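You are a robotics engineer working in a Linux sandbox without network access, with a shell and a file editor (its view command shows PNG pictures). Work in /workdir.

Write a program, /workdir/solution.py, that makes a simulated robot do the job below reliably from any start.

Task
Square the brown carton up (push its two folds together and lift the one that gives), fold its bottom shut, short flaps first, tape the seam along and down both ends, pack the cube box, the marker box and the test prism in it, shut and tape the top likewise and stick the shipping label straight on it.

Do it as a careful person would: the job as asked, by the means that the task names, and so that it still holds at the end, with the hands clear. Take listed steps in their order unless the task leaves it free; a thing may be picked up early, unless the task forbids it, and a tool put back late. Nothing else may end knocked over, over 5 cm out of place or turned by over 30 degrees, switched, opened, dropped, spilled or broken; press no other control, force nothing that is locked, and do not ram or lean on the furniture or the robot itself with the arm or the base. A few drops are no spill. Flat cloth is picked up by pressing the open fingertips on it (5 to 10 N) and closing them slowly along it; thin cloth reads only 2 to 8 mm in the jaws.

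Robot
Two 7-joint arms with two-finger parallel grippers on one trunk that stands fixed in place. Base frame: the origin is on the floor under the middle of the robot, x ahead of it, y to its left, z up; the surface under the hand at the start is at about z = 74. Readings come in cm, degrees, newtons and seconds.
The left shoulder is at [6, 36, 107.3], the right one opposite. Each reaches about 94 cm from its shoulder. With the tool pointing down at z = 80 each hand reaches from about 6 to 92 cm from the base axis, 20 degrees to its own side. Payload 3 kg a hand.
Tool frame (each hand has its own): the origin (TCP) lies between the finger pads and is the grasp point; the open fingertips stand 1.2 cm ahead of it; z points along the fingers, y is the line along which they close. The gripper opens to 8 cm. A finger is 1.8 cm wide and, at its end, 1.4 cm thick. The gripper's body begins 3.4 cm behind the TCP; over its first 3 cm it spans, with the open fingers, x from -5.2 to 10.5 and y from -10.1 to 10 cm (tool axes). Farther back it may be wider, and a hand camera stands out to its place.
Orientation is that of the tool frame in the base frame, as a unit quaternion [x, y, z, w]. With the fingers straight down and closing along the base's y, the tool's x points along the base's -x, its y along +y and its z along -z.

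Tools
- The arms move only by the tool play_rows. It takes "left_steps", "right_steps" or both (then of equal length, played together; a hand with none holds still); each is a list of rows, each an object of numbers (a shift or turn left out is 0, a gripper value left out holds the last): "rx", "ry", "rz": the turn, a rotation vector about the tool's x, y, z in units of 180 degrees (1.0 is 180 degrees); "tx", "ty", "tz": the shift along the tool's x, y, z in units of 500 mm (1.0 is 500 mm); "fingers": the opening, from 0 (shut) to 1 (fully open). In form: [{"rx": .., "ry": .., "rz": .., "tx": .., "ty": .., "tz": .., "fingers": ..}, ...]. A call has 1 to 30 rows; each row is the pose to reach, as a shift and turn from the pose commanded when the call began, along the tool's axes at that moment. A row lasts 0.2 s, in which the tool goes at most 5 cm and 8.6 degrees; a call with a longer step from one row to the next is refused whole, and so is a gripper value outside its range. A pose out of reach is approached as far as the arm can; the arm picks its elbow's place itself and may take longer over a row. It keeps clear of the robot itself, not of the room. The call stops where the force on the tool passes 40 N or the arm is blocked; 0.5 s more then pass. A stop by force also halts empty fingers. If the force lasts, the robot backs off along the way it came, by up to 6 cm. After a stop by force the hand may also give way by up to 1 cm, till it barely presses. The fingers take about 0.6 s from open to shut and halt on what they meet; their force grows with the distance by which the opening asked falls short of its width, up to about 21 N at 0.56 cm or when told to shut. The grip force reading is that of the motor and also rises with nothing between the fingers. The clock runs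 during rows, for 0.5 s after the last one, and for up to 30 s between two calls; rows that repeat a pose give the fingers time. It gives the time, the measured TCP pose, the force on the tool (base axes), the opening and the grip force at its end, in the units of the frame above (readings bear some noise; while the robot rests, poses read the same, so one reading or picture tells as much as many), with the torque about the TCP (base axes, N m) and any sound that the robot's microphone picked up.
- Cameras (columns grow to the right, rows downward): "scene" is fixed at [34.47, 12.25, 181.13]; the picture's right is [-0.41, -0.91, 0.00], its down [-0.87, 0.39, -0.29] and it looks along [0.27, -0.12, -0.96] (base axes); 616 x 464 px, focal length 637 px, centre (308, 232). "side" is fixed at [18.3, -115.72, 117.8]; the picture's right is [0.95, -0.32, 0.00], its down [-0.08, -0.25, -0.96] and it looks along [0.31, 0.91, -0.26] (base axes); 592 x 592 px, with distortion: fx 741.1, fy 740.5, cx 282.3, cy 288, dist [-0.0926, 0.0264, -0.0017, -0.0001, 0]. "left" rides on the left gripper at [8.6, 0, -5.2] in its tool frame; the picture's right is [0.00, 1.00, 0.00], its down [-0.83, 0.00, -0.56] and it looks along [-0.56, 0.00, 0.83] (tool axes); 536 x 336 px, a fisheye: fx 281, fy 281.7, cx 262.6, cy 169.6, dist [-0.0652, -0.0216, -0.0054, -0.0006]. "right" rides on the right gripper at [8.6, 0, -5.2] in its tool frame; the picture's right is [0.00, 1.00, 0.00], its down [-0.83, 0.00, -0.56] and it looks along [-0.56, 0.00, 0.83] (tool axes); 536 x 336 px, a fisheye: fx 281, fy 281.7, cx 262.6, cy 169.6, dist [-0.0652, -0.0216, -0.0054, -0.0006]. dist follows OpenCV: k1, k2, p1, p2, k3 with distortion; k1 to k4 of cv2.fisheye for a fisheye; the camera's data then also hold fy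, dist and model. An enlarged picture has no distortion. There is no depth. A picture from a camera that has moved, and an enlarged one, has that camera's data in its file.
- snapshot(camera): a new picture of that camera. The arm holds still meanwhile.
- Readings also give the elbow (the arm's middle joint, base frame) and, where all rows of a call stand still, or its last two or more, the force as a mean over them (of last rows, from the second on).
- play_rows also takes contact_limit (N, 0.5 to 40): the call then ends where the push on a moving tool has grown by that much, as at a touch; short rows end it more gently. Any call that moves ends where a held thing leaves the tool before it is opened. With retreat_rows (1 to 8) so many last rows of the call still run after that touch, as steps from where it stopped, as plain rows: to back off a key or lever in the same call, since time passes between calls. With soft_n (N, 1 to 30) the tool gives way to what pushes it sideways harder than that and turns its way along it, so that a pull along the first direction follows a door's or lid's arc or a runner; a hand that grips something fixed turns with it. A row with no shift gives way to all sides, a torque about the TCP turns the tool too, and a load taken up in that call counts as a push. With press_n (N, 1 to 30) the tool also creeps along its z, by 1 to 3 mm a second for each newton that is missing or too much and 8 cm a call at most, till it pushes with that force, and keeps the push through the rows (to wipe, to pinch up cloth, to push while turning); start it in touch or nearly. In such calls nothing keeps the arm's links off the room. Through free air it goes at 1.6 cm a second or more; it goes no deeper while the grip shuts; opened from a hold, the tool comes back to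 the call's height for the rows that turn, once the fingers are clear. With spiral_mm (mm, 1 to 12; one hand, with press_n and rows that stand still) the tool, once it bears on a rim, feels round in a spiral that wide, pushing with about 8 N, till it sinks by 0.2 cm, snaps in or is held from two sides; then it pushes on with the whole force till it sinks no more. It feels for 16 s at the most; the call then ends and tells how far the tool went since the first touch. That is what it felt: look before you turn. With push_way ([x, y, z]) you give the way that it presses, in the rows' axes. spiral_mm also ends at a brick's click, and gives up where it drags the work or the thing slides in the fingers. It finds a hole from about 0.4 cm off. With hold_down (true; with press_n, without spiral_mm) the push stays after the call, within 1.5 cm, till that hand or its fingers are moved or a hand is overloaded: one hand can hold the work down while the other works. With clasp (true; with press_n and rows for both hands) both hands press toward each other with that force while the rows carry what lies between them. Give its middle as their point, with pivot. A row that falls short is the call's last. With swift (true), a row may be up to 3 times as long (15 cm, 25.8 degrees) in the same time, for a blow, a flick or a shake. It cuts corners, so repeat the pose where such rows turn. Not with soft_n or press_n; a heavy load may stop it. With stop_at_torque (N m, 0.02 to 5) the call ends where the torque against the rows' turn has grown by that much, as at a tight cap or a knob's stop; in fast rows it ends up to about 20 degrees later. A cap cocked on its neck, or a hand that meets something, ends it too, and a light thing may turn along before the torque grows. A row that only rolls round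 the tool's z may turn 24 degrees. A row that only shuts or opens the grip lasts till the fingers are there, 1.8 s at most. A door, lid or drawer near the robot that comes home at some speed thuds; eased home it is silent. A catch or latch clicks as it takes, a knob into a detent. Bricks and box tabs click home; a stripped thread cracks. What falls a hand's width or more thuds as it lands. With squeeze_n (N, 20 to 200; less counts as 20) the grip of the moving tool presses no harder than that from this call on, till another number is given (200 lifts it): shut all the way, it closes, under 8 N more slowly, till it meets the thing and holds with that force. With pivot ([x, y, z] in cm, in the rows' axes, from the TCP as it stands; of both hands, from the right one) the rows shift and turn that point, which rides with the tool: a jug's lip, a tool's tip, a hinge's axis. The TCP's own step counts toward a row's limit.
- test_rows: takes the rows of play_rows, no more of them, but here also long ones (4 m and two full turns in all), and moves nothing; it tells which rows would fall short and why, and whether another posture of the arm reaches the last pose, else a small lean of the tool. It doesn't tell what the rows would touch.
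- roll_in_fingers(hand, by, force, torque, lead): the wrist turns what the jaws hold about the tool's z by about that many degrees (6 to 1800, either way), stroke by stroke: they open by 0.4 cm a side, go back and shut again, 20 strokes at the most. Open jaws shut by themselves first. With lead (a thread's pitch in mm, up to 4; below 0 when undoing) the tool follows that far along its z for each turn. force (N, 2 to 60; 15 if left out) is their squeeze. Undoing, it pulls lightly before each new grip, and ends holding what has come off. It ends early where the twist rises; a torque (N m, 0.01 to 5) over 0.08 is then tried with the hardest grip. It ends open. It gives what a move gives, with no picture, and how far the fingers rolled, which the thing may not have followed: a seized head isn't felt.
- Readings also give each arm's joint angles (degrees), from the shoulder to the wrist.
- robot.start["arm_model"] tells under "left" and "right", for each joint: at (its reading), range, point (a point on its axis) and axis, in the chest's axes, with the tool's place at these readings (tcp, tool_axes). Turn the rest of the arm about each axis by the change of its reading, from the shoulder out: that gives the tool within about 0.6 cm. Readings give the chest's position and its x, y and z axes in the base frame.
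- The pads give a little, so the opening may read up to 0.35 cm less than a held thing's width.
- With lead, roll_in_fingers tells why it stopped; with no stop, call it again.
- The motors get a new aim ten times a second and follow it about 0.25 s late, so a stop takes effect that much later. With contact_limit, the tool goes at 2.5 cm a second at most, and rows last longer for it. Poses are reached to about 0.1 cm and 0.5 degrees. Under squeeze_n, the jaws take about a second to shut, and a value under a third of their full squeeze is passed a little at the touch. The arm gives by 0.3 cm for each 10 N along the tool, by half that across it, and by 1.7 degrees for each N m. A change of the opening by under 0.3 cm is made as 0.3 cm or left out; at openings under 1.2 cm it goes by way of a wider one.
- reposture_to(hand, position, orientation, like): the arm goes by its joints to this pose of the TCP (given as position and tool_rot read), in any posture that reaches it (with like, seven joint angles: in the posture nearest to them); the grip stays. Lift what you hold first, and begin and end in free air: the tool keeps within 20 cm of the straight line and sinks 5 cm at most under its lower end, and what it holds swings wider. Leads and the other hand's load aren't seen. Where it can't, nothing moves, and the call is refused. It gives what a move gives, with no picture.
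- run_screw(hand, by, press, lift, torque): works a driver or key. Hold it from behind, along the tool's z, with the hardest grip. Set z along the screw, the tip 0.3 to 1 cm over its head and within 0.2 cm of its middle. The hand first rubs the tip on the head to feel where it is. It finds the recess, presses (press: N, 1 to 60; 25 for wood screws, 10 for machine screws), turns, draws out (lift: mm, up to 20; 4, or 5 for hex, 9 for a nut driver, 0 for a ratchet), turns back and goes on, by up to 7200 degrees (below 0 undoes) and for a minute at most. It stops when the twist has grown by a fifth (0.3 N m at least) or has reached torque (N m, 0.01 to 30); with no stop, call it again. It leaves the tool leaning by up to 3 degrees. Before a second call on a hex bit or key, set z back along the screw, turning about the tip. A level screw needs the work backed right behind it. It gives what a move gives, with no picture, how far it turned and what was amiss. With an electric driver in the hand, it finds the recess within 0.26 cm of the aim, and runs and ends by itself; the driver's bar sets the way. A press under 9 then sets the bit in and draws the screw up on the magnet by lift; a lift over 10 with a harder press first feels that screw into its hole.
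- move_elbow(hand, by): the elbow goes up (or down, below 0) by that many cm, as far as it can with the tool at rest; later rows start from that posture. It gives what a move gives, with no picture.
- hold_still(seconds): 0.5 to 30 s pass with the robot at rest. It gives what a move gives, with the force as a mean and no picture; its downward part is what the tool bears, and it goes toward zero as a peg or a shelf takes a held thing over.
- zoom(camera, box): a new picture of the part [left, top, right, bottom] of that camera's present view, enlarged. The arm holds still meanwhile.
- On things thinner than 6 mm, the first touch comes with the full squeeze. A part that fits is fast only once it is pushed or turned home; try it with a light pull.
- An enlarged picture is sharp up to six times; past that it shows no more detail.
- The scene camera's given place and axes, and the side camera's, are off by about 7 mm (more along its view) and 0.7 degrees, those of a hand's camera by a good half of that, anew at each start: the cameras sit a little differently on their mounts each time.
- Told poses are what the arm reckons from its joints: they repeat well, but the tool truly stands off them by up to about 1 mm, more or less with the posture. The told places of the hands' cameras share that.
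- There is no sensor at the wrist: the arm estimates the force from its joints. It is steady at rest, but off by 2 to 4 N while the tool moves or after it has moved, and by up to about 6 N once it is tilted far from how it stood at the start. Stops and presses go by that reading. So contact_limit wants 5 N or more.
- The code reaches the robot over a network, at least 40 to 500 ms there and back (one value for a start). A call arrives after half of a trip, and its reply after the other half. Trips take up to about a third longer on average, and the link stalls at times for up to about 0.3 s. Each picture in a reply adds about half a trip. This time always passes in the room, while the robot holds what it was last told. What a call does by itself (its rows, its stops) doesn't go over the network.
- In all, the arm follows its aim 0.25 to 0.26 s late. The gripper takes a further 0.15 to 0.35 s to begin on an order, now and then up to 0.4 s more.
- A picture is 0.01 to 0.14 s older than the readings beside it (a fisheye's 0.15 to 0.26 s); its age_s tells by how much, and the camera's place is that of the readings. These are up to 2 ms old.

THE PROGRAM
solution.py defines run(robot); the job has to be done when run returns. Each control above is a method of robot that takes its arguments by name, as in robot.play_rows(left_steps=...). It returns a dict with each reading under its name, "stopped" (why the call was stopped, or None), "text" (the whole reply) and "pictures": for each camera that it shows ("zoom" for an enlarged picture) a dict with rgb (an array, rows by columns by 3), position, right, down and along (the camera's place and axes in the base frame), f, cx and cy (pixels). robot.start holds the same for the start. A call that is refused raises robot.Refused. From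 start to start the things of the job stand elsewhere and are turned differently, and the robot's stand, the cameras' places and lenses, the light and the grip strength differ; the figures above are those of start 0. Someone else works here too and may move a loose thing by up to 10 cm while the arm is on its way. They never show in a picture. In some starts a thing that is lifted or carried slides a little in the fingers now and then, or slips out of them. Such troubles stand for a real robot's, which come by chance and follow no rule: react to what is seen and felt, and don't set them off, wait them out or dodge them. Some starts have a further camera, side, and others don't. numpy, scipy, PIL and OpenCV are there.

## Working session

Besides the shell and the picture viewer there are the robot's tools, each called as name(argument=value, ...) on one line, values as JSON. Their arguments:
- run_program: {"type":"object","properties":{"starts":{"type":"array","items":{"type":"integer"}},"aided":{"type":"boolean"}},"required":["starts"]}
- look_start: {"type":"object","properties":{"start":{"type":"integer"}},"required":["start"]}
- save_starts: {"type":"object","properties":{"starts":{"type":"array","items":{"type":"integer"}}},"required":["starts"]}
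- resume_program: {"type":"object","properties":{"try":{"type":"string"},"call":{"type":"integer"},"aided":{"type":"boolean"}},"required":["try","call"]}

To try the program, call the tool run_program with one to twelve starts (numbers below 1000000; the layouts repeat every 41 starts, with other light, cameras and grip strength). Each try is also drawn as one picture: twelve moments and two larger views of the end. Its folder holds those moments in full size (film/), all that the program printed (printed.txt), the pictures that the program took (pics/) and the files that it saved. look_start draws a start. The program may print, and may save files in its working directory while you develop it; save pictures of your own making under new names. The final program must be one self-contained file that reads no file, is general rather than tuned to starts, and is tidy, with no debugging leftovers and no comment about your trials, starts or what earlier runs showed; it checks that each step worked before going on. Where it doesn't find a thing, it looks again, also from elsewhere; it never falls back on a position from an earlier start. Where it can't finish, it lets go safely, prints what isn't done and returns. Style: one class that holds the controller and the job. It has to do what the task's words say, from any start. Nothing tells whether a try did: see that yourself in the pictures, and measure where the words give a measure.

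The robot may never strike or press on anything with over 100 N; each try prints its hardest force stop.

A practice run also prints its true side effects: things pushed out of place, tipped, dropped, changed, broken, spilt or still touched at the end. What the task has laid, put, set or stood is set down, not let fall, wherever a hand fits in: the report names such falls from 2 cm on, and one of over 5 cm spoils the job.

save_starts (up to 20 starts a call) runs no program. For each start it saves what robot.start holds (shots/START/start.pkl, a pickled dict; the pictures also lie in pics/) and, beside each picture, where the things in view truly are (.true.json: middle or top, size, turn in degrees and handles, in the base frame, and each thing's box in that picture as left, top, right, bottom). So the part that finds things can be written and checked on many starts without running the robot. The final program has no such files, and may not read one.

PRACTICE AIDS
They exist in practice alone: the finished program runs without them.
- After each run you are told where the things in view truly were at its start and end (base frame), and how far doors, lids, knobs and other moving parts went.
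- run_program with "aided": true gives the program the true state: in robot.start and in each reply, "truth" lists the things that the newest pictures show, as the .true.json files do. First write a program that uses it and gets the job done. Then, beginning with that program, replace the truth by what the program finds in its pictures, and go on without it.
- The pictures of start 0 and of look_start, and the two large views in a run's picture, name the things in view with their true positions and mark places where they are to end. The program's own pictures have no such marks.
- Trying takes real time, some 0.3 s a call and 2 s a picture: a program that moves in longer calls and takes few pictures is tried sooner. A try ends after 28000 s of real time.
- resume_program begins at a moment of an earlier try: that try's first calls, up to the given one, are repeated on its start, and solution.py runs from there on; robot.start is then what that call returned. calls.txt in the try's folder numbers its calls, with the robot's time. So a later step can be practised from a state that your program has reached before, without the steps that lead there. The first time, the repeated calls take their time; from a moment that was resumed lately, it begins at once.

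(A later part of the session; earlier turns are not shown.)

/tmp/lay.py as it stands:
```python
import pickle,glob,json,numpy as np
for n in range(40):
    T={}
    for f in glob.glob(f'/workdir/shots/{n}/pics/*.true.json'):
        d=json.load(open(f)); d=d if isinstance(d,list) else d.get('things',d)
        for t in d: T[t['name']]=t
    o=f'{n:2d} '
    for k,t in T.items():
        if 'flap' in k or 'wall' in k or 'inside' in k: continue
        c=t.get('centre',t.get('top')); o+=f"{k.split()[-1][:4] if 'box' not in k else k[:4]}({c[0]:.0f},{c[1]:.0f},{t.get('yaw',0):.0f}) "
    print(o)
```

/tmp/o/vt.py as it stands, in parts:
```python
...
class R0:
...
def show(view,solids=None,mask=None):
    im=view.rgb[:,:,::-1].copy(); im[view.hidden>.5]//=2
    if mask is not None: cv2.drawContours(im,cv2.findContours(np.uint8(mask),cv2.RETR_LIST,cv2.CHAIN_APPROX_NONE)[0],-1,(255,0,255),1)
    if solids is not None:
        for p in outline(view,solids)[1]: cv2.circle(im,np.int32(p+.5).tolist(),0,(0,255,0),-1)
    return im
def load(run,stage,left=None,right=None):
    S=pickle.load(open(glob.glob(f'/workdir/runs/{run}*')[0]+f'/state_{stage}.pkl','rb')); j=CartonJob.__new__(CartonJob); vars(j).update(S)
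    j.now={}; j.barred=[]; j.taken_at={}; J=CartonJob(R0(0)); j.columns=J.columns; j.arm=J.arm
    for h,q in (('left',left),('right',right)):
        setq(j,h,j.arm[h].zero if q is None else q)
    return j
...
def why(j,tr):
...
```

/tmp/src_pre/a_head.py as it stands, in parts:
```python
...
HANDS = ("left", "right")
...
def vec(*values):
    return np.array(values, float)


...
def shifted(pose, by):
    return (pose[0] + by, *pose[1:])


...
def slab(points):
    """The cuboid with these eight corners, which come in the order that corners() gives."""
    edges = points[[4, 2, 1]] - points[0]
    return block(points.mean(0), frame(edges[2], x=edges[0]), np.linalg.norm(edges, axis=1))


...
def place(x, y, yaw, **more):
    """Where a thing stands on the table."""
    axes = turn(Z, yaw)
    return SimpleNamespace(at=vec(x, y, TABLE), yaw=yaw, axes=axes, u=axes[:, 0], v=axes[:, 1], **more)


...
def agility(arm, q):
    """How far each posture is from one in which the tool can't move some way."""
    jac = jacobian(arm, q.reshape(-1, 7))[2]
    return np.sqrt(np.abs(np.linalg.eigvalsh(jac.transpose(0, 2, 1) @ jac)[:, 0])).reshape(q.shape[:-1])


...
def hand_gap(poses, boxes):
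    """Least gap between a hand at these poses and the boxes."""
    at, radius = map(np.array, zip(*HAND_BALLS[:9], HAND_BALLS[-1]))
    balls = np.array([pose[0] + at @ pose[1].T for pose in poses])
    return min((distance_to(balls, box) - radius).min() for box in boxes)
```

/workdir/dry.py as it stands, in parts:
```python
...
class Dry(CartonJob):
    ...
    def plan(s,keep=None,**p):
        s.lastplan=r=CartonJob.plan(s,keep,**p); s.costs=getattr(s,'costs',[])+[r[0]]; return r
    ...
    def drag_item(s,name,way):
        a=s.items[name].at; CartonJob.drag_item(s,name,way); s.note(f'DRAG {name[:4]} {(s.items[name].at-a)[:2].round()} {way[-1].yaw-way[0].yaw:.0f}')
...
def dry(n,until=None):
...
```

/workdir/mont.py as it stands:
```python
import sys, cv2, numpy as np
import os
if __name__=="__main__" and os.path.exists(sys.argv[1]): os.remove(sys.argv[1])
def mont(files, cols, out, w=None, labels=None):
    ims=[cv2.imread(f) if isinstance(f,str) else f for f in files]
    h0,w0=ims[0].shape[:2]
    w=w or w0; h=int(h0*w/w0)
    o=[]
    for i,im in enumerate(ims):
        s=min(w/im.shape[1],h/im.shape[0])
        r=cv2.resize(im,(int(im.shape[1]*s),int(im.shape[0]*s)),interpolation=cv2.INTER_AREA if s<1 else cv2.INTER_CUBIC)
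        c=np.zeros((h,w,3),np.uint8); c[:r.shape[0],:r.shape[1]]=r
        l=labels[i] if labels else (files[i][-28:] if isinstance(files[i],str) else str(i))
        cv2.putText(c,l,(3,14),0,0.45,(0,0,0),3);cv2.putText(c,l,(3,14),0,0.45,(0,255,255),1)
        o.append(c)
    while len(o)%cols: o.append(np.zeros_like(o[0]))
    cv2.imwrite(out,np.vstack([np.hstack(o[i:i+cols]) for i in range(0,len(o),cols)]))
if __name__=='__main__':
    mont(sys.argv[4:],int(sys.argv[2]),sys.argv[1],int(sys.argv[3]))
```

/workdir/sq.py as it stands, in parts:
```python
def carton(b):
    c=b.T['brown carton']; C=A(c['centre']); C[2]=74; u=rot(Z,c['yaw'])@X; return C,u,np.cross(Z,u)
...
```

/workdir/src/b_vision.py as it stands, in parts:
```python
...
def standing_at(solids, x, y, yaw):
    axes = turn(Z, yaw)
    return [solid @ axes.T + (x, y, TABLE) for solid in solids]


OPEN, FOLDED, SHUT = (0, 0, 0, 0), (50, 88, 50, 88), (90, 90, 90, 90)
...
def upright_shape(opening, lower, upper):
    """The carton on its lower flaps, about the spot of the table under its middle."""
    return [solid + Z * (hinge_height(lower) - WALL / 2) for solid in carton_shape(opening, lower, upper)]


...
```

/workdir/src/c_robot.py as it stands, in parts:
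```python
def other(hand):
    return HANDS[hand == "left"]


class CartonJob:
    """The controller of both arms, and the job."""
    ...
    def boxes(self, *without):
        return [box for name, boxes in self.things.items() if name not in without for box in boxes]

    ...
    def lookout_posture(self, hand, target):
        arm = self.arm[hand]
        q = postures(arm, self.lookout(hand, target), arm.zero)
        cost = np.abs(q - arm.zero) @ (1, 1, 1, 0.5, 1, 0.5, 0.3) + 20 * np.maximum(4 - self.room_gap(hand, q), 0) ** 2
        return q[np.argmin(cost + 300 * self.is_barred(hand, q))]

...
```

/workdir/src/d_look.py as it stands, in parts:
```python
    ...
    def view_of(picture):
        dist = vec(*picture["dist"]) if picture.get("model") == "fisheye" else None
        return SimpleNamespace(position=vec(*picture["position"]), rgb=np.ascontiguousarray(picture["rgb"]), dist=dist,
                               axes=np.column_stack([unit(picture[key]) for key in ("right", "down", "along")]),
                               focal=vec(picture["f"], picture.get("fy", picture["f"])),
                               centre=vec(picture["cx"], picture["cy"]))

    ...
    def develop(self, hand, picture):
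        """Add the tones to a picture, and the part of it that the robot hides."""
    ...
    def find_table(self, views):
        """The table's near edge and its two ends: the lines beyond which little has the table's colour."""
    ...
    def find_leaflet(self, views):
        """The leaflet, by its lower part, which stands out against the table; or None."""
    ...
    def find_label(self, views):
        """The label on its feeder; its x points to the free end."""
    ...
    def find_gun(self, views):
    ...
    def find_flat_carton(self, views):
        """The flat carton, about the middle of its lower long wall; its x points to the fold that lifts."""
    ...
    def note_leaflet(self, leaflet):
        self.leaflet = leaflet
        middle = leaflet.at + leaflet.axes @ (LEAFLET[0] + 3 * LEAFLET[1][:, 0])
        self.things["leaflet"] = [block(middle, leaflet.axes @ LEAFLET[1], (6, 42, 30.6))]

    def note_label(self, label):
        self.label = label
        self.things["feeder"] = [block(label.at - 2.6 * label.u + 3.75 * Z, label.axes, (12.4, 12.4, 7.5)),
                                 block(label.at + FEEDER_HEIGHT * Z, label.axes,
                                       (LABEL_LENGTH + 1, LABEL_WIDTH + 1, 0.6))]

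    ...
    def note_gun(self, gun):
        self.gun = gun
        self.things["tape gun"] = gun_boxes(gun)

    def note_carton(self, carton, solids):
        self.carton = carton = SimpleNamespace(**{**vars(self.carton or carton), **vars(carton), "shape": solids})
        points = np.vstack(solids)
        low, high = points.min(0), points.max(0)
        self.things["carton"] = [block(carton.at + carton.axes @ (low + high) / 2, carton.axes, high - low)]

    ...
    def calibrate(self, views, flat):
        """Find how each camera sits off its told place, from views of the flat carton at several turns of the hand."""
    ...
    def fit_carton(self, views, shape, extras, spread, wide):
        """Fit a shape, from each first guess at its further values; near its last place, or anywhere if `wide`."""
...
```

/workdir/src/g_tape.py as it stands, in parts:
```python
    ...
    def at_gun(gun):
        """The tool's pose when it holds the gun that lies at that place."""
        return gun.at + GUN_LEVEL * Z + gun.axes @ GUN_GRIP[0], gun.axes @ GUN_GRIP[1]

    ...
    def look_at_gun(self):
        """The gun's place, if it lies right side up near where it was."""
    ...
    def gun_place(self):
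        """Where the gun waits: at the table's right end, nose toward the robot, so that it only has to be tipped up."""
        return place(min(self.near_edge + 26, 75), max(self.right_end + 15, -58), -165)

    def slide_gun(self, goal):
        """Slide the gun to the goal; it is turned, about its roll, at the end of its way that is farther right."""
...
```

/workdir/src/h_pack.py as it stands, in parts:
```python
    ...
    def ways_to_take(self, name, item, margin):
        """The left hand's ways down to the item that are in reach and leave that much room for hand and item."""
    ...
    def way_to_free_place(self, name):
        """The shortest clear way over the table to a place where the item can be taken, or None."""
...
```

```bash
cd /workdir; cat > pv.py <<'EOF'
"""develop saved pictures of a try offline"""
from vt import *
import json
def raw(run,name):
    f=f'/workdir/runs/{run}/pics/{name}'; d=json.load(open(f+'.json')); d['rgb']=cv2.imread(f+'.png')[:,:,::-1].copy(); return d
def dev(j,run,name,hand,opening=8):
    d=raw(run,name); v=j.view_of(d); c=j.camera[hand]
    full=raw(run,name) if 'zoom' not in name else None
    # tool axes from the camera (a zoom keeps the camera's axes)
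    R=v.axes@c.axes.T; R=Rotation.from_matrix(R).as_matrix(); p=v.position-R@c.position
    j.now=dict(j.now); j.now[hand+'_position']=p; j.now[hand+'_tool_rot']=Rotation.from_matrix(R).as_quat(); j.now[hand+'_grip_width']=opening
    return j.develop(hand,d)
def job(run,n):
    j=CartonJob(R0(n)); 
    for h in HANDS: j.now=dict(j.now); j.now[h+'_joint angles']=j.lookout_posture(h,vec(55,-10,0))
    return j
EOF
cat > t1.py <<'EOF'
from pv import *
run='092_start128'; j=job(run,128)
V=[dev(j,run,n,n.split('_')[1]) for n in ('002_left','003_right','006_left','007_right','012_left','013_right')]
j.find_table(V); j.note_leaflet(j.find_leaflet(V)); flat=j.find_flat_carton(V); print(j.calibrate(V,flat),j.camera['left'].error,j.camera['right'].error)
j.note_label(j.find_label(V)); j.note_gun(place(60,-58,-165)); print(j.near_edge,j.right_end)
j.lower=SHUT; j.note_carton(place(55,-10,-40,opening=90,flaps=vec(-47,0,-47,0)),upright_shape(90,SHUT,(-47,0,-47,0)))
shape=lambda v: upright_shape(v[0],SHUT,v[1:]); sp=[8]+[10]*4
ims=[]
def go(a,b,wide,op=8):
    W=[dev(j,run,a,'left',op),dev(j,run,b,'right',5.5)]
    c=j.fit_carton(W,shape,[[90,*j.carton.flaps]],sp,wide); print(a,c.at,round(c.yaw,1),round(c.opening,1),c.flaps,round(c.score,2))
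    for w in W: ims.append(show(w,standing_at(shape([c.opening,*c.flaps]),*c.at[:2],c.yaw)))
    return c
def note(c): j.note_carton(c,shape([c.opening,*c.flaps]))
note(go('320_zoom','321_zoom',False,0))
for n in('324_left','337_left'):
    w=dev(j,run,n,'left'); ims.append(show(w,standing_at(j.carton.shape,*j.carton.at[:2],j.carton.yaw)))
a=go('359_zoom','360_zoom',False); b=go('362_left','363_right',True); note(max(a,b,key=lambda c:c.score))
go('383_zoom','384_zoom',False,4.6); go('386_left','387_right',True,4.6)
for i,im in enumerate(ims): cv2.imwrite(f'v/t{i:02}.png',im)
pickle.dump({k:v for k,v in vars(j).items() if k!='robot'},open('v/j128.pkl','wb'))
EOF
rm -f v/t*.png; OMP_NUM_THREADS=1 python t1.py && python mont.py v/a.png 4 450 v/t*.png
```

```text
Traceback (most recent call last):
  File "/workdir/t1.py", line 4, in <module>
    j.find_table(V); j.note_leaflet(j.find_leaflet(V)); flat=j.find_flat_carton(V); print(j.calibrate(V,flat),j.camera['left'].error,j.camera['right'].error)
                                                                                          ~~~~~~~~~~~^^^^^^^^
  File "job", line 1143, in calibrate
AttributeError: 'NoneType' object has no attribute 'at'
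```

View /workdir/v/a.png

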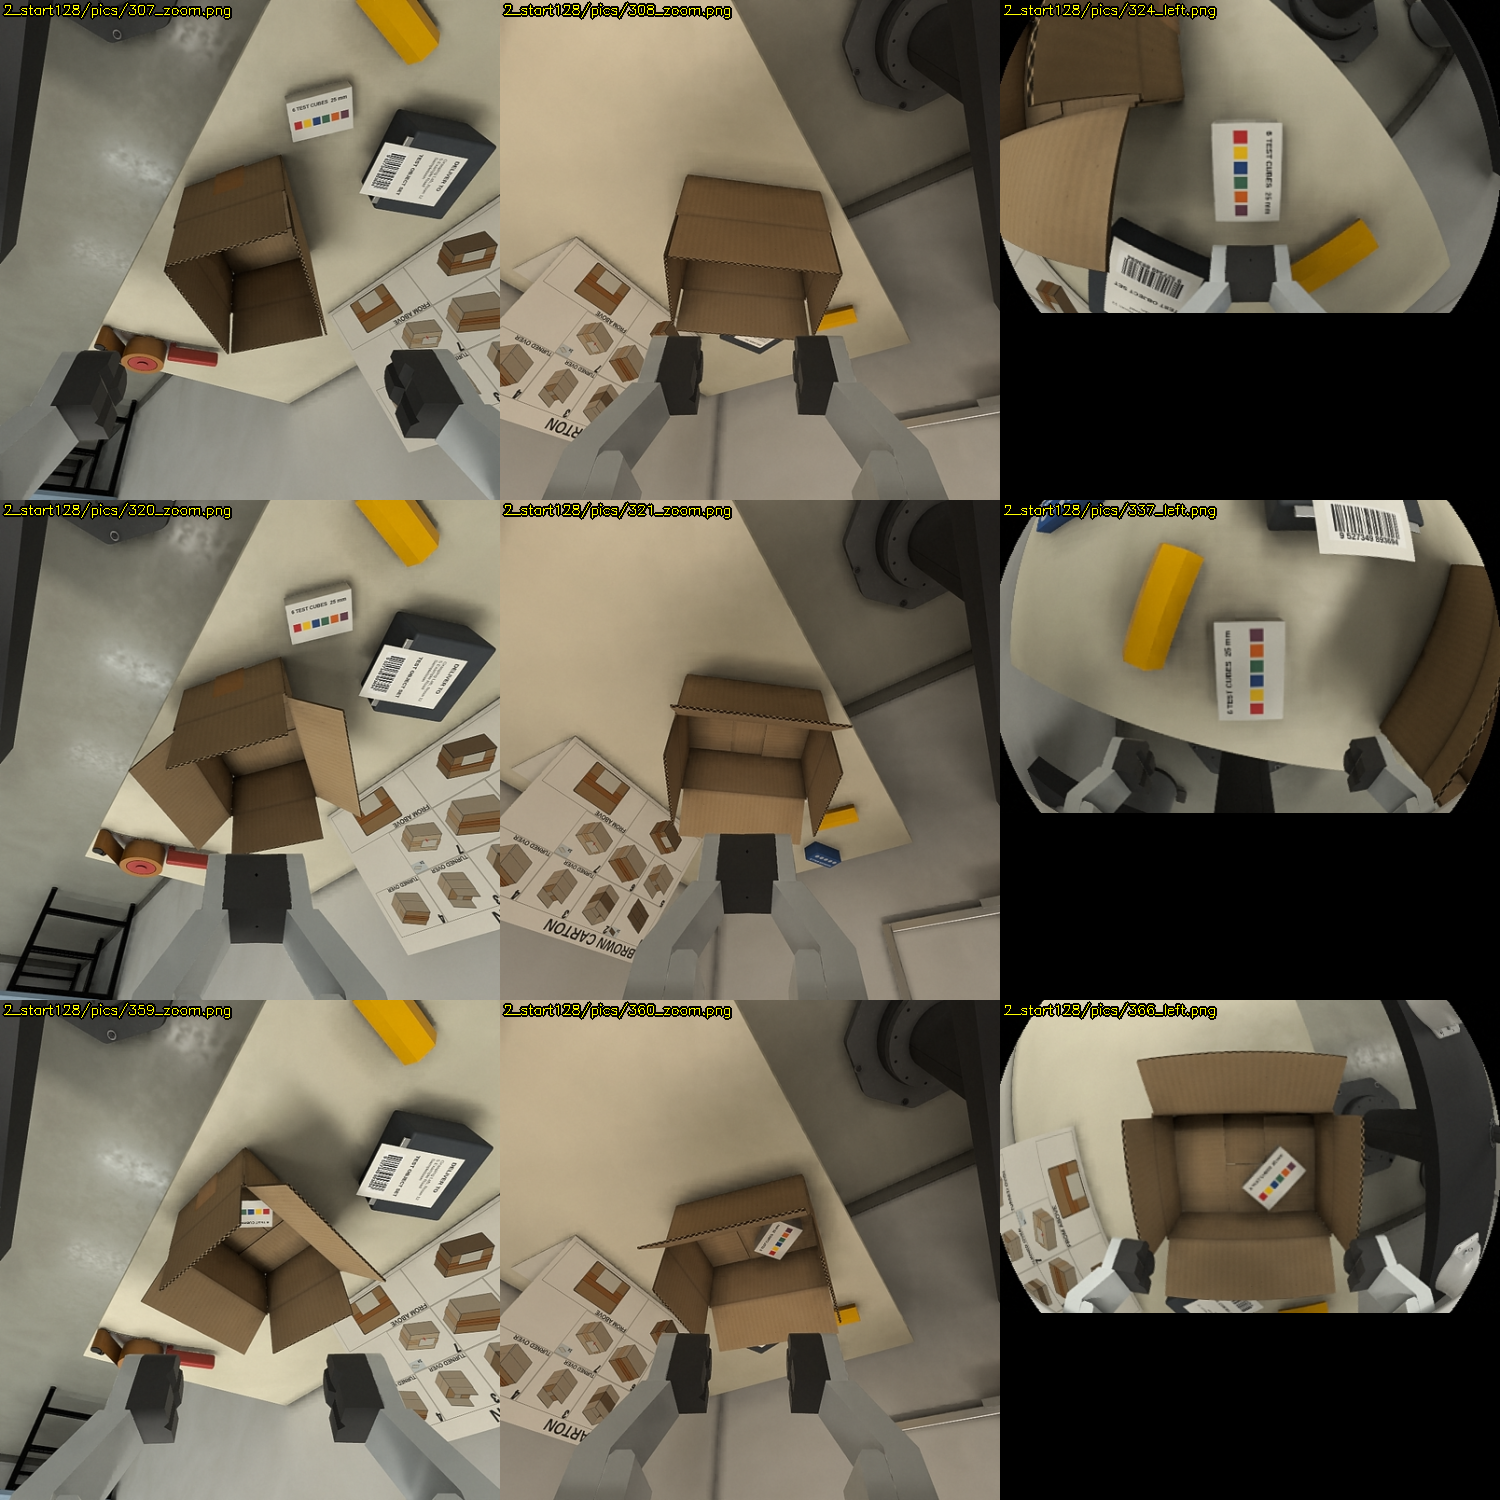

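```bash
cd /workdir; python - <<'EOF'
s=open('pv.py').read()
s=s.replace("    return j.develop(hand,d)","    keep=j.arm[other(hand)].radius.copy(); j.arm[other(hand)].radius[:]=-1\n    w=j.develop(hand,d); j.arm[other(hand)].radius[:]=keep; return w")
open('pv.py','w').write(s)
s=open('t1.py').read()
s=s.replace("j.find_table(V);","j.find_table(V[:4]); j.note_gun(j.find_gun(V)); print(j.near_edge,j.right_end,j.left_end,j.camera['left'].table); ")
open('t1.py','w').write(s)
EOF
OMP_NUM_THREADS=1 python t1.py && python mont.py v/a.png 4 450 v/t*.png; grep -n "camera" shots/5/pics/000_left.json | head -2; cat shots/5/pics/000_left.json runs/092_start128/pics/000_left.json
```

```text
38.0 -76.66666666666667 47.33333333333332 [166. 159. 135.]
True [-0.21  0.    0.61 -0.04 -0.03  0.22] [-0.11 -0.   -0.17 -0.34 -0.22 -0.25]
38.0 -76.66666666666667
320_zoom [ 54.85 -12.59  74.  ] -40.0 92.6 [-42.94   0.18 -48.83  -0.62] 0.91
359_zoom [ 55.69 -11.9   74.  ] -31.6 93.0 [-40.29   1.07 -34.63   1.12] 0.17
362_left [ 55.35 -11.3   74.  ] -15.1 92.7 [-43.2   -1.51 -45.91   1.18] 0.91
383_zoom [ 55.28 -11.26  74.  ] -15.2 93.1 [-42.56  -0.75 -41.39   3.41] 0.57
386_left [ 55.3  -11.37  74.  ] -15.4 93.1 [-40.56   0.07 -39.96   2.02] 0.55
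{"position": [50.47, 19.84, 106.87], "right": [-0.0021, 1.0, -0.0005], "down": [0.8277, 0.002, 0.5612], "along": [0.5612, 0.0007, -0.8277], "f": 281.0, "cx": 262.6, "cy": 169.6, "fy": 281.7, "dist": [-0.0652, -0.0216, -0.0054, -0.0006], "model": "fisheye", "age_s": 0.181}{"position": [44.1, 22.65, 105.31], "right": [-0.0011, 1.0, 0.0002], "down": [0.8274, 0.0008, 0.5616], "along": [0.5616, 0.0008, -0.8274], "f": 281.0, "cx": 262.6, "cy": 169.6, "fy": 281.7, "dist": [-0.0652, -0.0216, -0.0054, -0.0006], "model": "fisheye", "age_s": 0.191}
```

View /workdir/v/a.png

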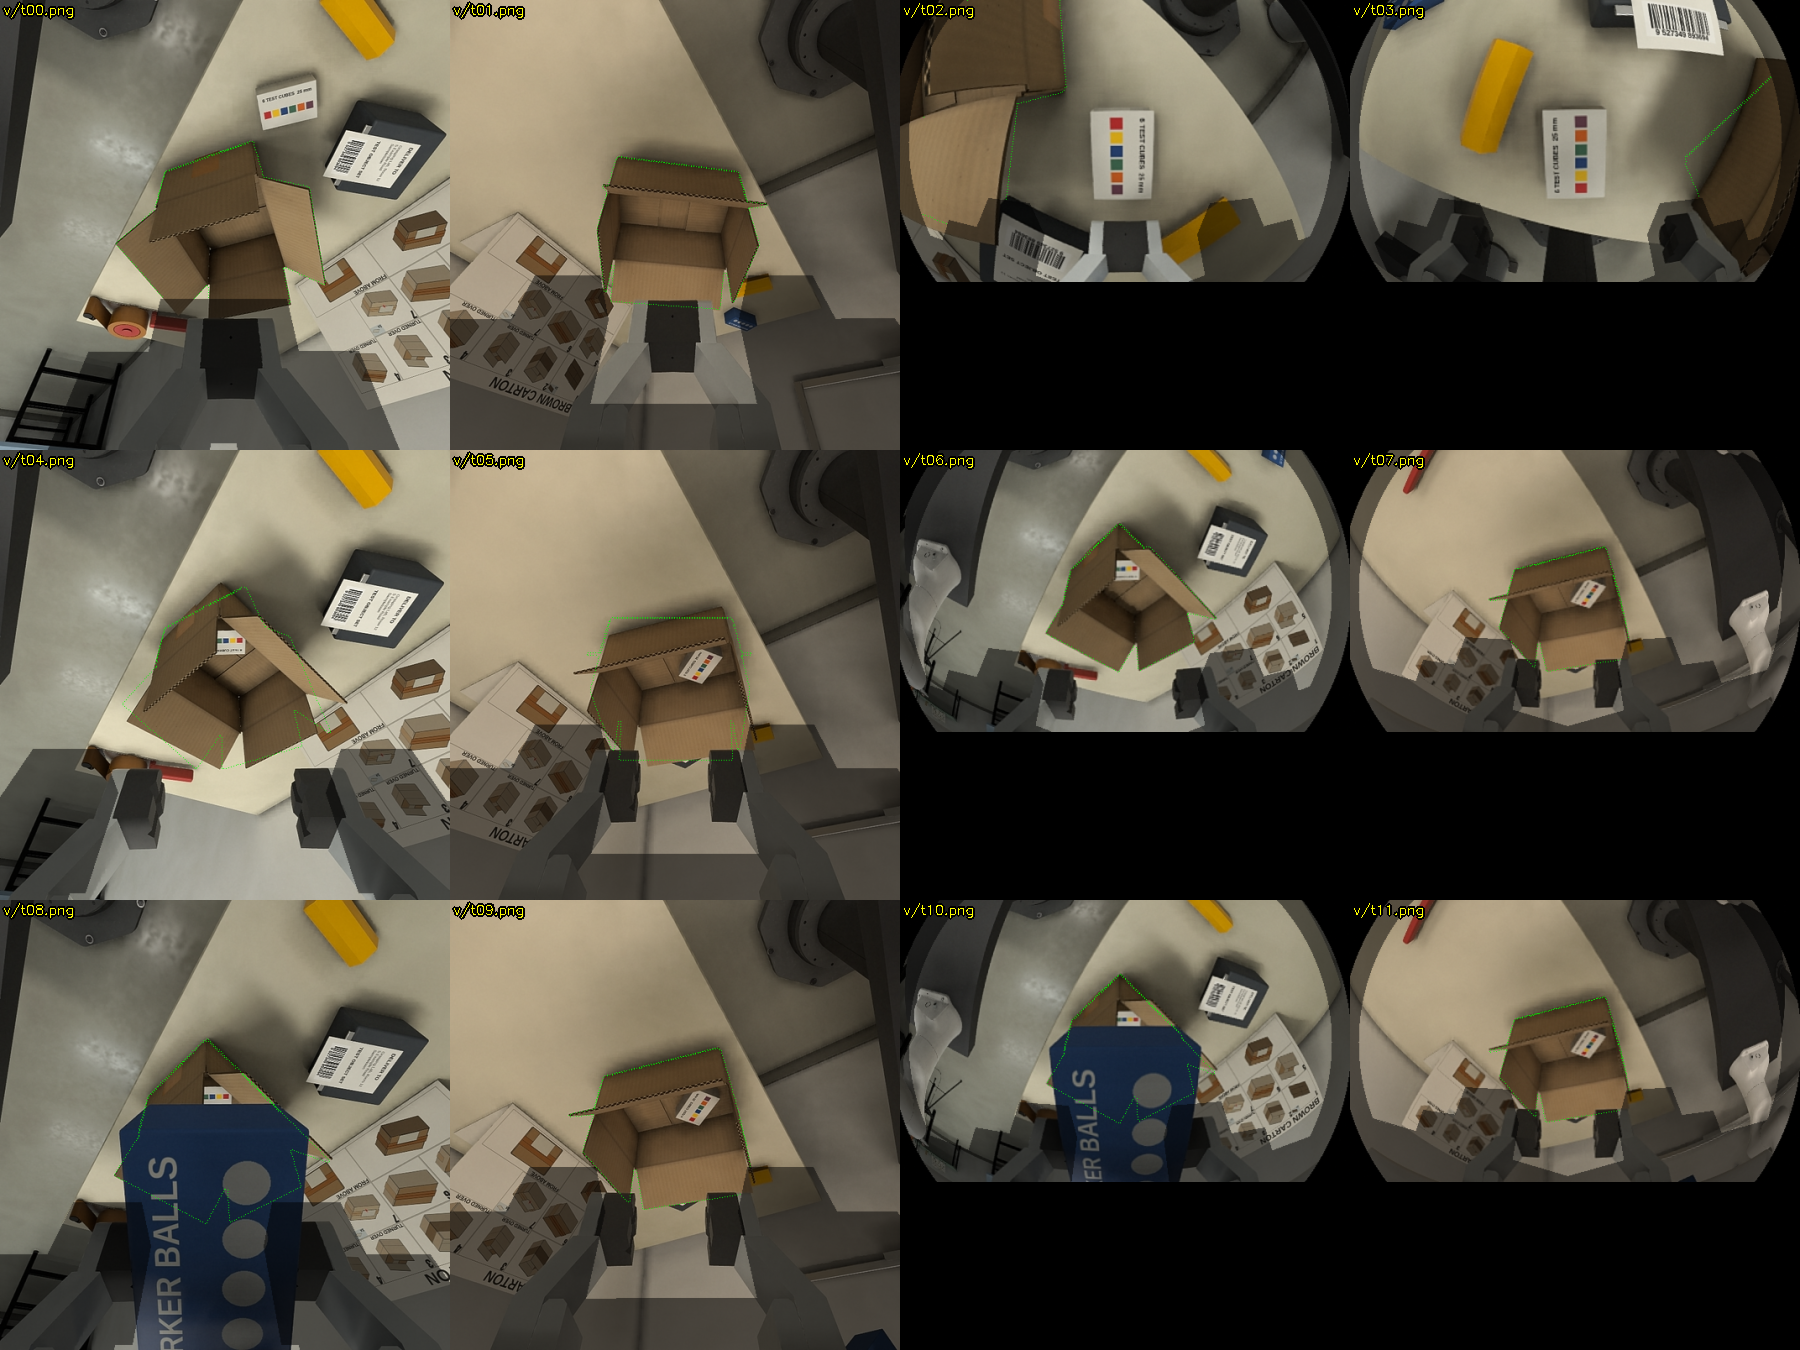

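```bash
cd /workdir; cat > t2.py <<'EOF'
from dry import *
j=dry(5,'pack'); j.lower=SHUT
j.note_carton(place(54.85,-12.6,-40,opening=92,flaps=vec(-43,0,-49,0)),upright_shape(92,SHUT,(-43,0,-49,0)))
print({k:(v.at[:2],v.yaw) for k,v in j.items.items()}, j.label.at)
name='cube box'; j.item=name
print(j.ways_to_take(name,j.items[name],.3)); way=j.way_to_free_place(name); print(way[0].at,way[-1].at,way[0].yaw,way[-1].yaw)
o=j.first_in_reach
solids=[slab(s) for s in standing_at(j.carton.shape,*j.carton.at[:2],j.carton.yaw)]
def f(ch):
    for c in ch: p=c['left']; print(np.round(p[2][1][:,0],2),round(hand_gap(p,j.boxes(name)),1),round(hand_gap(p,solids),1),round(hand_gap(p,j.boxes(name,'carton')),1),round(j.plan(**c)[0]))
    return o(ch)
j.first_in_reach=f
j.drag_item(name,way); print(j.notes)
EOF
OMP_NUM_THREADS=1 python t2.py; P=runs/092_start140; ls $P/pics | grep png | tail -5; python mont.py v/a.png 3 530 $P/pics/175_right.png $P/pics/189_right.png $P/pics/191_right.png $P/pics/219_right.png $P/film/10*.png $P/film/11*.png; cat $P/pics/219_right.json $P/pics/175_right.json; grep '"17"' -A7 tab.json | head -3 | cut -c1-100; python -c "
import json;print(json.load(open('tab.json'))['17'])"
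```

```text
{'marker box': (array([62.2, 37.2]), -66.0), 'test prism': (array([52.4, 21.8]), 173.0), 'cube box': (array([51.6,  9. ]), 46.0)} [65.4 10.  74. ]
[]
[51.6  9.  74. ] [49.1  13.33 74.  ] 46.0 16.0
[-0.72  0.69  0.  ] -0.9 1.0 0.5 7
[0.24 0.97 0.  ] -1.5 0.5 -0.5 7
[-0.24 -0.97  0.  ] -1.5 -1.2 -0.5 8
[-0.21 -0.84  0.5 ] -1.3 1.5 -1.3 1
[ 0.62 -0.6   0.5 ] -2.1 -1.6 2.2 3
[ 0.72 -0.69  0.  ] -3.6 0.4 0.5 11
[0.69 0.72 0.  ] -4.1 -0.9 1.4 7
[-0.69 -0.72  0.  ] -4.1 -2.3 1.4 7
[-0.6  -0.62  0.5 ] -2.7 -0.6 -1.0 1
[0.83 0.24 0.5 ] -2.9 -2.9 2.9 3
[0.96 0.28 0.  ] -4.7 -3.3 0.5 7
[-0.96 -0.28  0.  ] -4.7 -3.3 2.1 7
[0.21 0.84 0.5 ] -3.8 -2.2 0.1 43
[-0.62  0.6   0.5 ] -5.0 -4.6 -1.3 44
[-0.83 -0.24  0.5 ] -5.1 -2.5 -1.0 7
[0.6  0.62 0.5 ] -5.7 -2.6 3.7 11
['square:open_walls left ball24 feeder -1', 'tape:grasp_gun cost 22', 'pack:DRAG cube [-2.  4.] -30']
172_zoom.png
175_right.png
189_right.png
191_right.png
219_right.png
{"position": [63.69, -54.51, 107.54], "right": [-0.2615, 0.9652, -0.0011], "down": [0.9497, 0.2575, 0.1785], "along": [0.1725, 0.0456, -0.9839], "f": 281.0, "cx": 262.6, "cy": 169.6, "fy": 281.7, "dist": [-0.0652, -0.0216, -0.0054, -0.0006], "model": "fisheye", "age_s": 0.218}{"position": [63.7, -54.52, 107.51], "right": [-0.258, 0.9662, -0.0016], "down": [0.9507, 0.2542, 0.1778], "along": [0.1722, 0.0444, -0.984], "f": 281.0, "cx": 262.6, "cy": 169.6, "fy": 281.7, "dist": [-0.0652, -0.0216, -0.0054, -0.0006], "model": "fisheye", "age_s": 0.196}{"0": [39.333333333333336, 51.999999999999986, -70.66666666666667, 78.16352754040261, -9.23168418691
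[49.0, 56.66666666666667, -66.0, 91.5, -7, -16]
```

View /workdir/v/a.png

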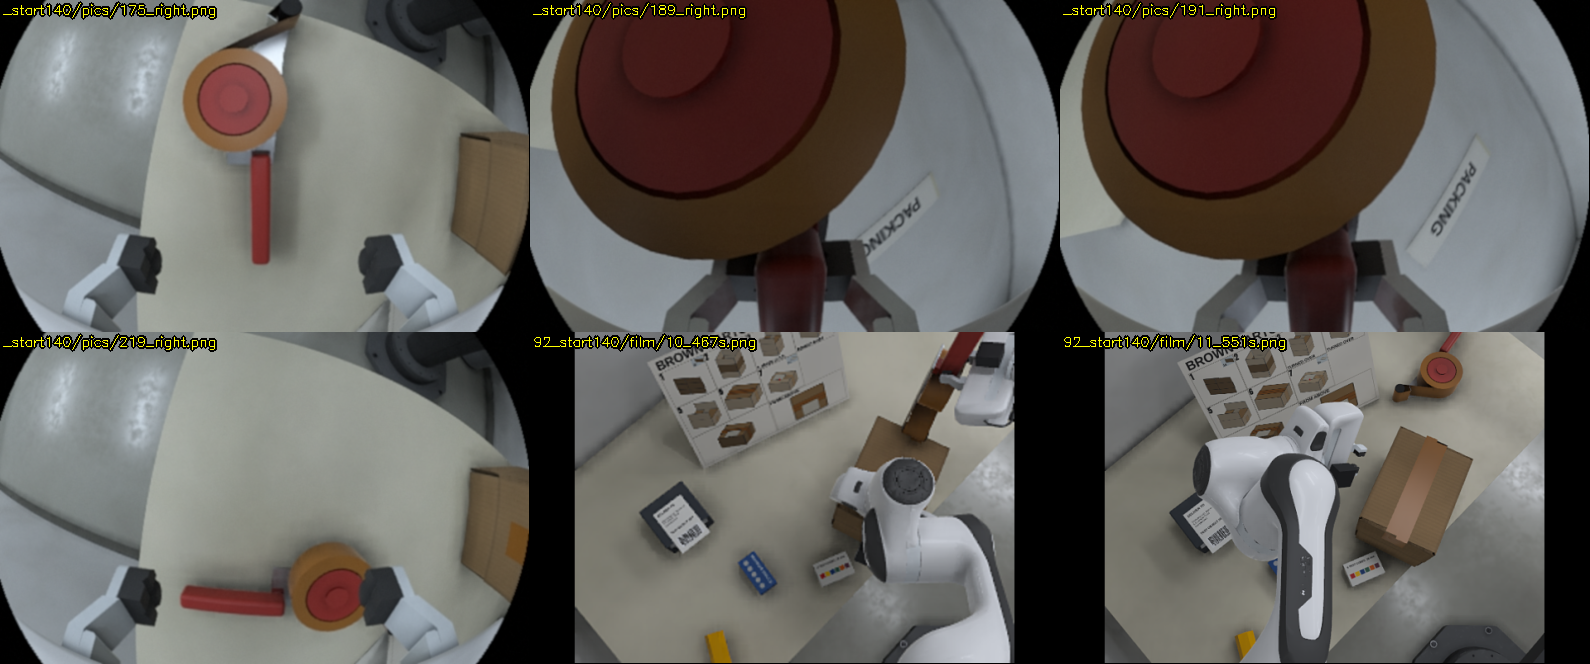

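```bash
cd /workdir; cat fz.py; cat > t3.py <<'EOF'
from dry import *
j=dry(17,'tape'); j.note_carton(place(60,-8.3,-69),upright_shape(90,OPEN,SHUT))
print(j.gun_place().at)
for g in (j.gun_place(),place(80.7,-52.5,101),place(77,-52.5,101),place(74,-52.5,101),place(70,-52.5,101),place(78,-50,-165),place(66,-50,0),place(70,-50,0)):
    j.note_gun(g); a=j.at_gun(g)
    c,tr=j.plan(right=[shifted(a,12*Z),a]); c2,_=j.plan(right=[shifted(a,22*Z),shifted(a,10*Z),a])
    print(g.at[:2],g.yaw,round(c,1),round(c2,1),why(j,tr),tr['right'][:,3].round(),agility(j.arm['right'],tr['right']).round(3))
EOF
OMP_NUM_THREADS=1 python t3.py; cat mk; ls *.py
```

```text
"""dry runs on random layouts: python fz.py FIRST LAST"""
import dry as DRY,lay,sys
from dry import *
def layout(n):
    r=np.random.default_rng(n); U=r.uniform; e=round(U(31,52),1); o=r.choice([0,0,5,10]); j=CartonJob(R0(0))
    def gap(spot,lo,hi): return j.footprint_gap(spot,lo,hi,j.boxes())
    while 1:
        j.things={}; leaf=place(e+U(37,50),o+U(-31,-4),U(-10,10)); j.note_leaflet(leaf)
        g=place(e+U(8,20),o+U(-58,-41),U(-30,30)); j.note_gun(g)
        c=place(e+U(9,30),o+U(-16,-2),r.normal(-88,18) if U()<.7 else U(-145,0))
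        if not 49<c.at[0]<74 or gap(c,(-11,-13.2),(27,13.2))<1 or min((c.at+c.axes@(u,v,0))[0] for u in(-11,27) for v in(-13,13))<e-4: continue
        j.carton=None; j.note_carton(c,lying_shape(2))
        l=place(e+U(21,46),o+U(9,32),U(-130,-50)-90)
        if not 56<l.at[0]<91 or gap(l,(-9,-6.2),(6,6.2))<2: continue
        j.note_label(l); T={}
        for k in ITEMS:
            for _ in range(50):
                p=place(e+U(2,38),o+U(0,38),U(-180,180)); h=vec(*ITEMS[k][:2])/2
                if p.at[0]<85 and gap(p,-h,h)>1.5: j.note_item(k,p); T[k]=dict(centre=list(p.at),yaw=p.yaw-90*(k=='test prism')); break
        if len(T)==3: break
    T.update({'red tape gun':dict(handles=[list(g.at)],yaw=g.yaw),'brown carton':dict(centre=list(c.at),yaw=c.yaw),'shipping label':dict(centre=list(l.at),yaw=l.yaw+90)})
    TAB[str(n)]=[e,47+o,-77+o,*leaf.at[:2],leaf.yaw]
    return T
def describe(n):
    T=layout(n); return f"{TAB[str(n)][:2]} leaf{np.round(TAB[str(n)][3:]).astype(int)} "+' '.join(f"{k.split()[-1][:3] if k[0] in 'rbs' else k[:3]}{np.round([*(t.get('centre') or t['handles'][0])[:2],t['yaw']]).astype(int)}" for k,t in T.items())
DRY.truth=lambda n: layout(n) if n>=1000 else lay.truth(n)
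if __name__=='__main__':
    for n in range(int(sys.argv[1]),int(sys.argv[2])): dry(n)
[ 75. -51.  74.]
[ 75. -51.] -165 1.6 1.8 r[-1, 46, -15, 76, 0, 81, -28] margin 42(j2) gap 10.5@3 sp 4 |  [76. 76. 76. 74.] [0.29 0.29 0.29 0.28]
[ 80.7 -52.5] 101 3.1 3.7 r[-6, 57, -14, 57, 34, 81, 54] margin 30(j2) gap 10.5@3 sp 5 |  [57. 57. 55. 53.] [0.2  0.2  0.2  0.18]
[ 77.  -52.5] 101 2.0 2.1 r[-5, 48, -14, 74, 33, 74, 50] margin 40(j2) gap 10.5@3 sp 4 |  [74. 74. 73. 71.] [0.29 0.3  0.29 0.28]
[ 74.  -52.5] 101 1.7 1.7 r[-4, 42, -14, 84, 33, 70, 48] margin 45(j2) gap 10.5@3 sp 4 |  [84. 84. 83. 81.] [0.34 0.34 0.34 0.34]
[ 70.  -52.5] 101 1.4 1.4 r[-4, 35, -14, 95, 32, 66, 45] margin 52(j2) gap 10.5@3 sp 5 |  [95. 95. 95. 93.] [0.39 0.39 0.39 0.39]
[ 78. -50.] -165 2.3 2.7 r[0, 53, -16, 63, 2, 86, -28] margin 35(j2) gap 10.5@3 sp 4 |  [63. 64. 63. 61.] [0.23 0.23 0.23 0.22]
[ 66. -50.] 0 2.2 2.3 r[-31, 28, 18, 119, -8, 11, -189] margin 20(j7) gap 9.4@3 sp 5 |  [119. 118. 116. 114.] [0.28 0.28 0.29 0.31]
[ 70. -50.] 0 2.0 2.0 r[-26, 33, 14, 110, -6, 15, -190] margin 19(j7) gap 9.4@3 sp 5 |  [110. 109. 107. 105.] [0.33 0.33 0.33 0.34]
#!/usr/bin/env python
"""./mk [first=STAGE] [last=STAGE] [from=RUNDIR:STAGE] [quiet] [final] [extra.py]"""
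import sys,glob,base64,pickle,types
o=dict(a.split('=') if '=' in a else (a,1) for a in sys.argv[1:])
src=''.join(open(f).read() for f in sorted(glob.glob('/workdir/src/*.py')))
if 'final' not in o:
    st=None
    if 'from' in o:
        d,s=o['from'].split(':'); d=glob.glob(f'/workdir/runs/{d}*')[0]; S=pickle.load(open(f'{d}/state_{s}.pkl','rb'))
        for c in S['camera'].values(): c.rgb=c.rgb*0
        import zlib
        st=base64.b64encode(zlib.compress(pickle.dumps(S))).decode(); print('resume',d.split('/')[-1],'call',S['ncall'])
    src+=open('/workdir/aid.py').read().replace('base64.b64decode(STATE)','__import__("zlib").decompress(base64.b64decode(STATE))')
    src+=f'\nFIRST,LAST,STATE,LOUD,LOUDPLAN,HOVER={o.get("first")!r},{o.get("last")!r},{st!r},{"quiet" not in o},{"plans" in o},{"hover" in o}\n'
    for k in o:
        if k.endswith('.py'): src+=open('/workdir/'+k).read()
compile(src,'solution.py','exec'); open('/workdir/solution.py','w').write(src)
aid.py
dev.py
dry.py
ed.py
endpics.py
ex0.py
ex1.py
ex2.py
ex3.py
fl.py
fz.py
gn.py
gs.py
gs2.py
kp.py
ks.py
lay.py
lib.py
lint.py
mont.py
ortho.py
plan.py
pr1.py
pr2.py
pr3.py
pr4.py
pv.py
slow.py
solution.py
sq.py
st.py
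su.py
sv.py
sw.py
t1.py
t2.py
t3.py
vt.py
wrap.py
x1.py
x10.py
x11.py
x12.py
x13.py
x14.py
x15.py
x16.py
x17.py
x2.py
x3.py
x4.py
x5.py
x6.py
x7.py
x8.py
x9.py
```

```bash
cd /workdir; ls runs/092_start140/pics | grep png | head -12 | tr '\n' ' '; cat > t4.py <<'EOF'
from pv import *
import dry as D
run='092_start140'; j=job(run,140)
names=sorted(f.split('/')[-1][:-4] for f in glob.glob(f'runs/{run}/pics/0*_[lr]*.png'))[2:8]; print(names)
V=[dev(j,run,n,n.split('_')[1]) for n in names]
j.find_table(V[:4]); leaf=j.find_leaflet(V[:4]); print(j.near_edge,j.right_end,j.left_end,leaf.at,leaf.yaw)
g=j.find_gun([dev(j,run,'219_right','right')]); print(g.at,g.yaw,g.score)
k=D.dry(17,'tape'); k.near_edge,k.right_end,k.left_end=j.near_edge,j.right_end,j.left_end; k.note_leaflet(leaf)
k.note_carton(place(60,-8.3,-69),upright_shape(90,OPEN,SHUT)); k.note_gun(k.gun_place()); k.look_at_gun(); k.note_gun(g)
o=k.plan
def plan(keep=None,**p):
    r=o(keep,**p); print(' plan',round(r[0],1),why(k,r[1])); return r
k.plan=plan
try: k.slide_gun(k.gun_place())
except Exception as e: print(repr(e))
print(k.notes)
EOF
OMP_NUM_THREADS=1 python t4.py; ls runs/092_start140/film
```

```text
000_left.png 000_right.png 000_scene.png 000_side.png 002_left.png 003_right.png 006_left.png 007_right.png 012_left.png 013_right.png 017_right.png 031_right.png ['002_left', '003_right', '006_left', '007_right', '012_left', '013_right']
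48.33333333333333 -66.66666666666666 58.0 [93.11 -7.09 74.  ] -18.20221784643647
[ 82.68 -52.98  74.  ] 101.75349438352377 0.9716981132075472
 plan 30.2 r[-23, 67, 20, 41, 4, 84, 65] margin 17(j2) gap 9.7@21 sp 24 | 
 plan 5394.1 r[148, -73, -133, 41, -22, 85, 72] margin 0(j1) gap -0.3@46 sp 49 | 
['tape:grasp_gun cost 30', 'tape:slide_gun right short 1']
00_0s.png
01_32s.png
02_53s.png
03_80s.png
04_106s.png
05_162s.png
06_193s.png
07_239s.png
08_317s.png
09_396s.png
10_467s.png
11_551s.png
```

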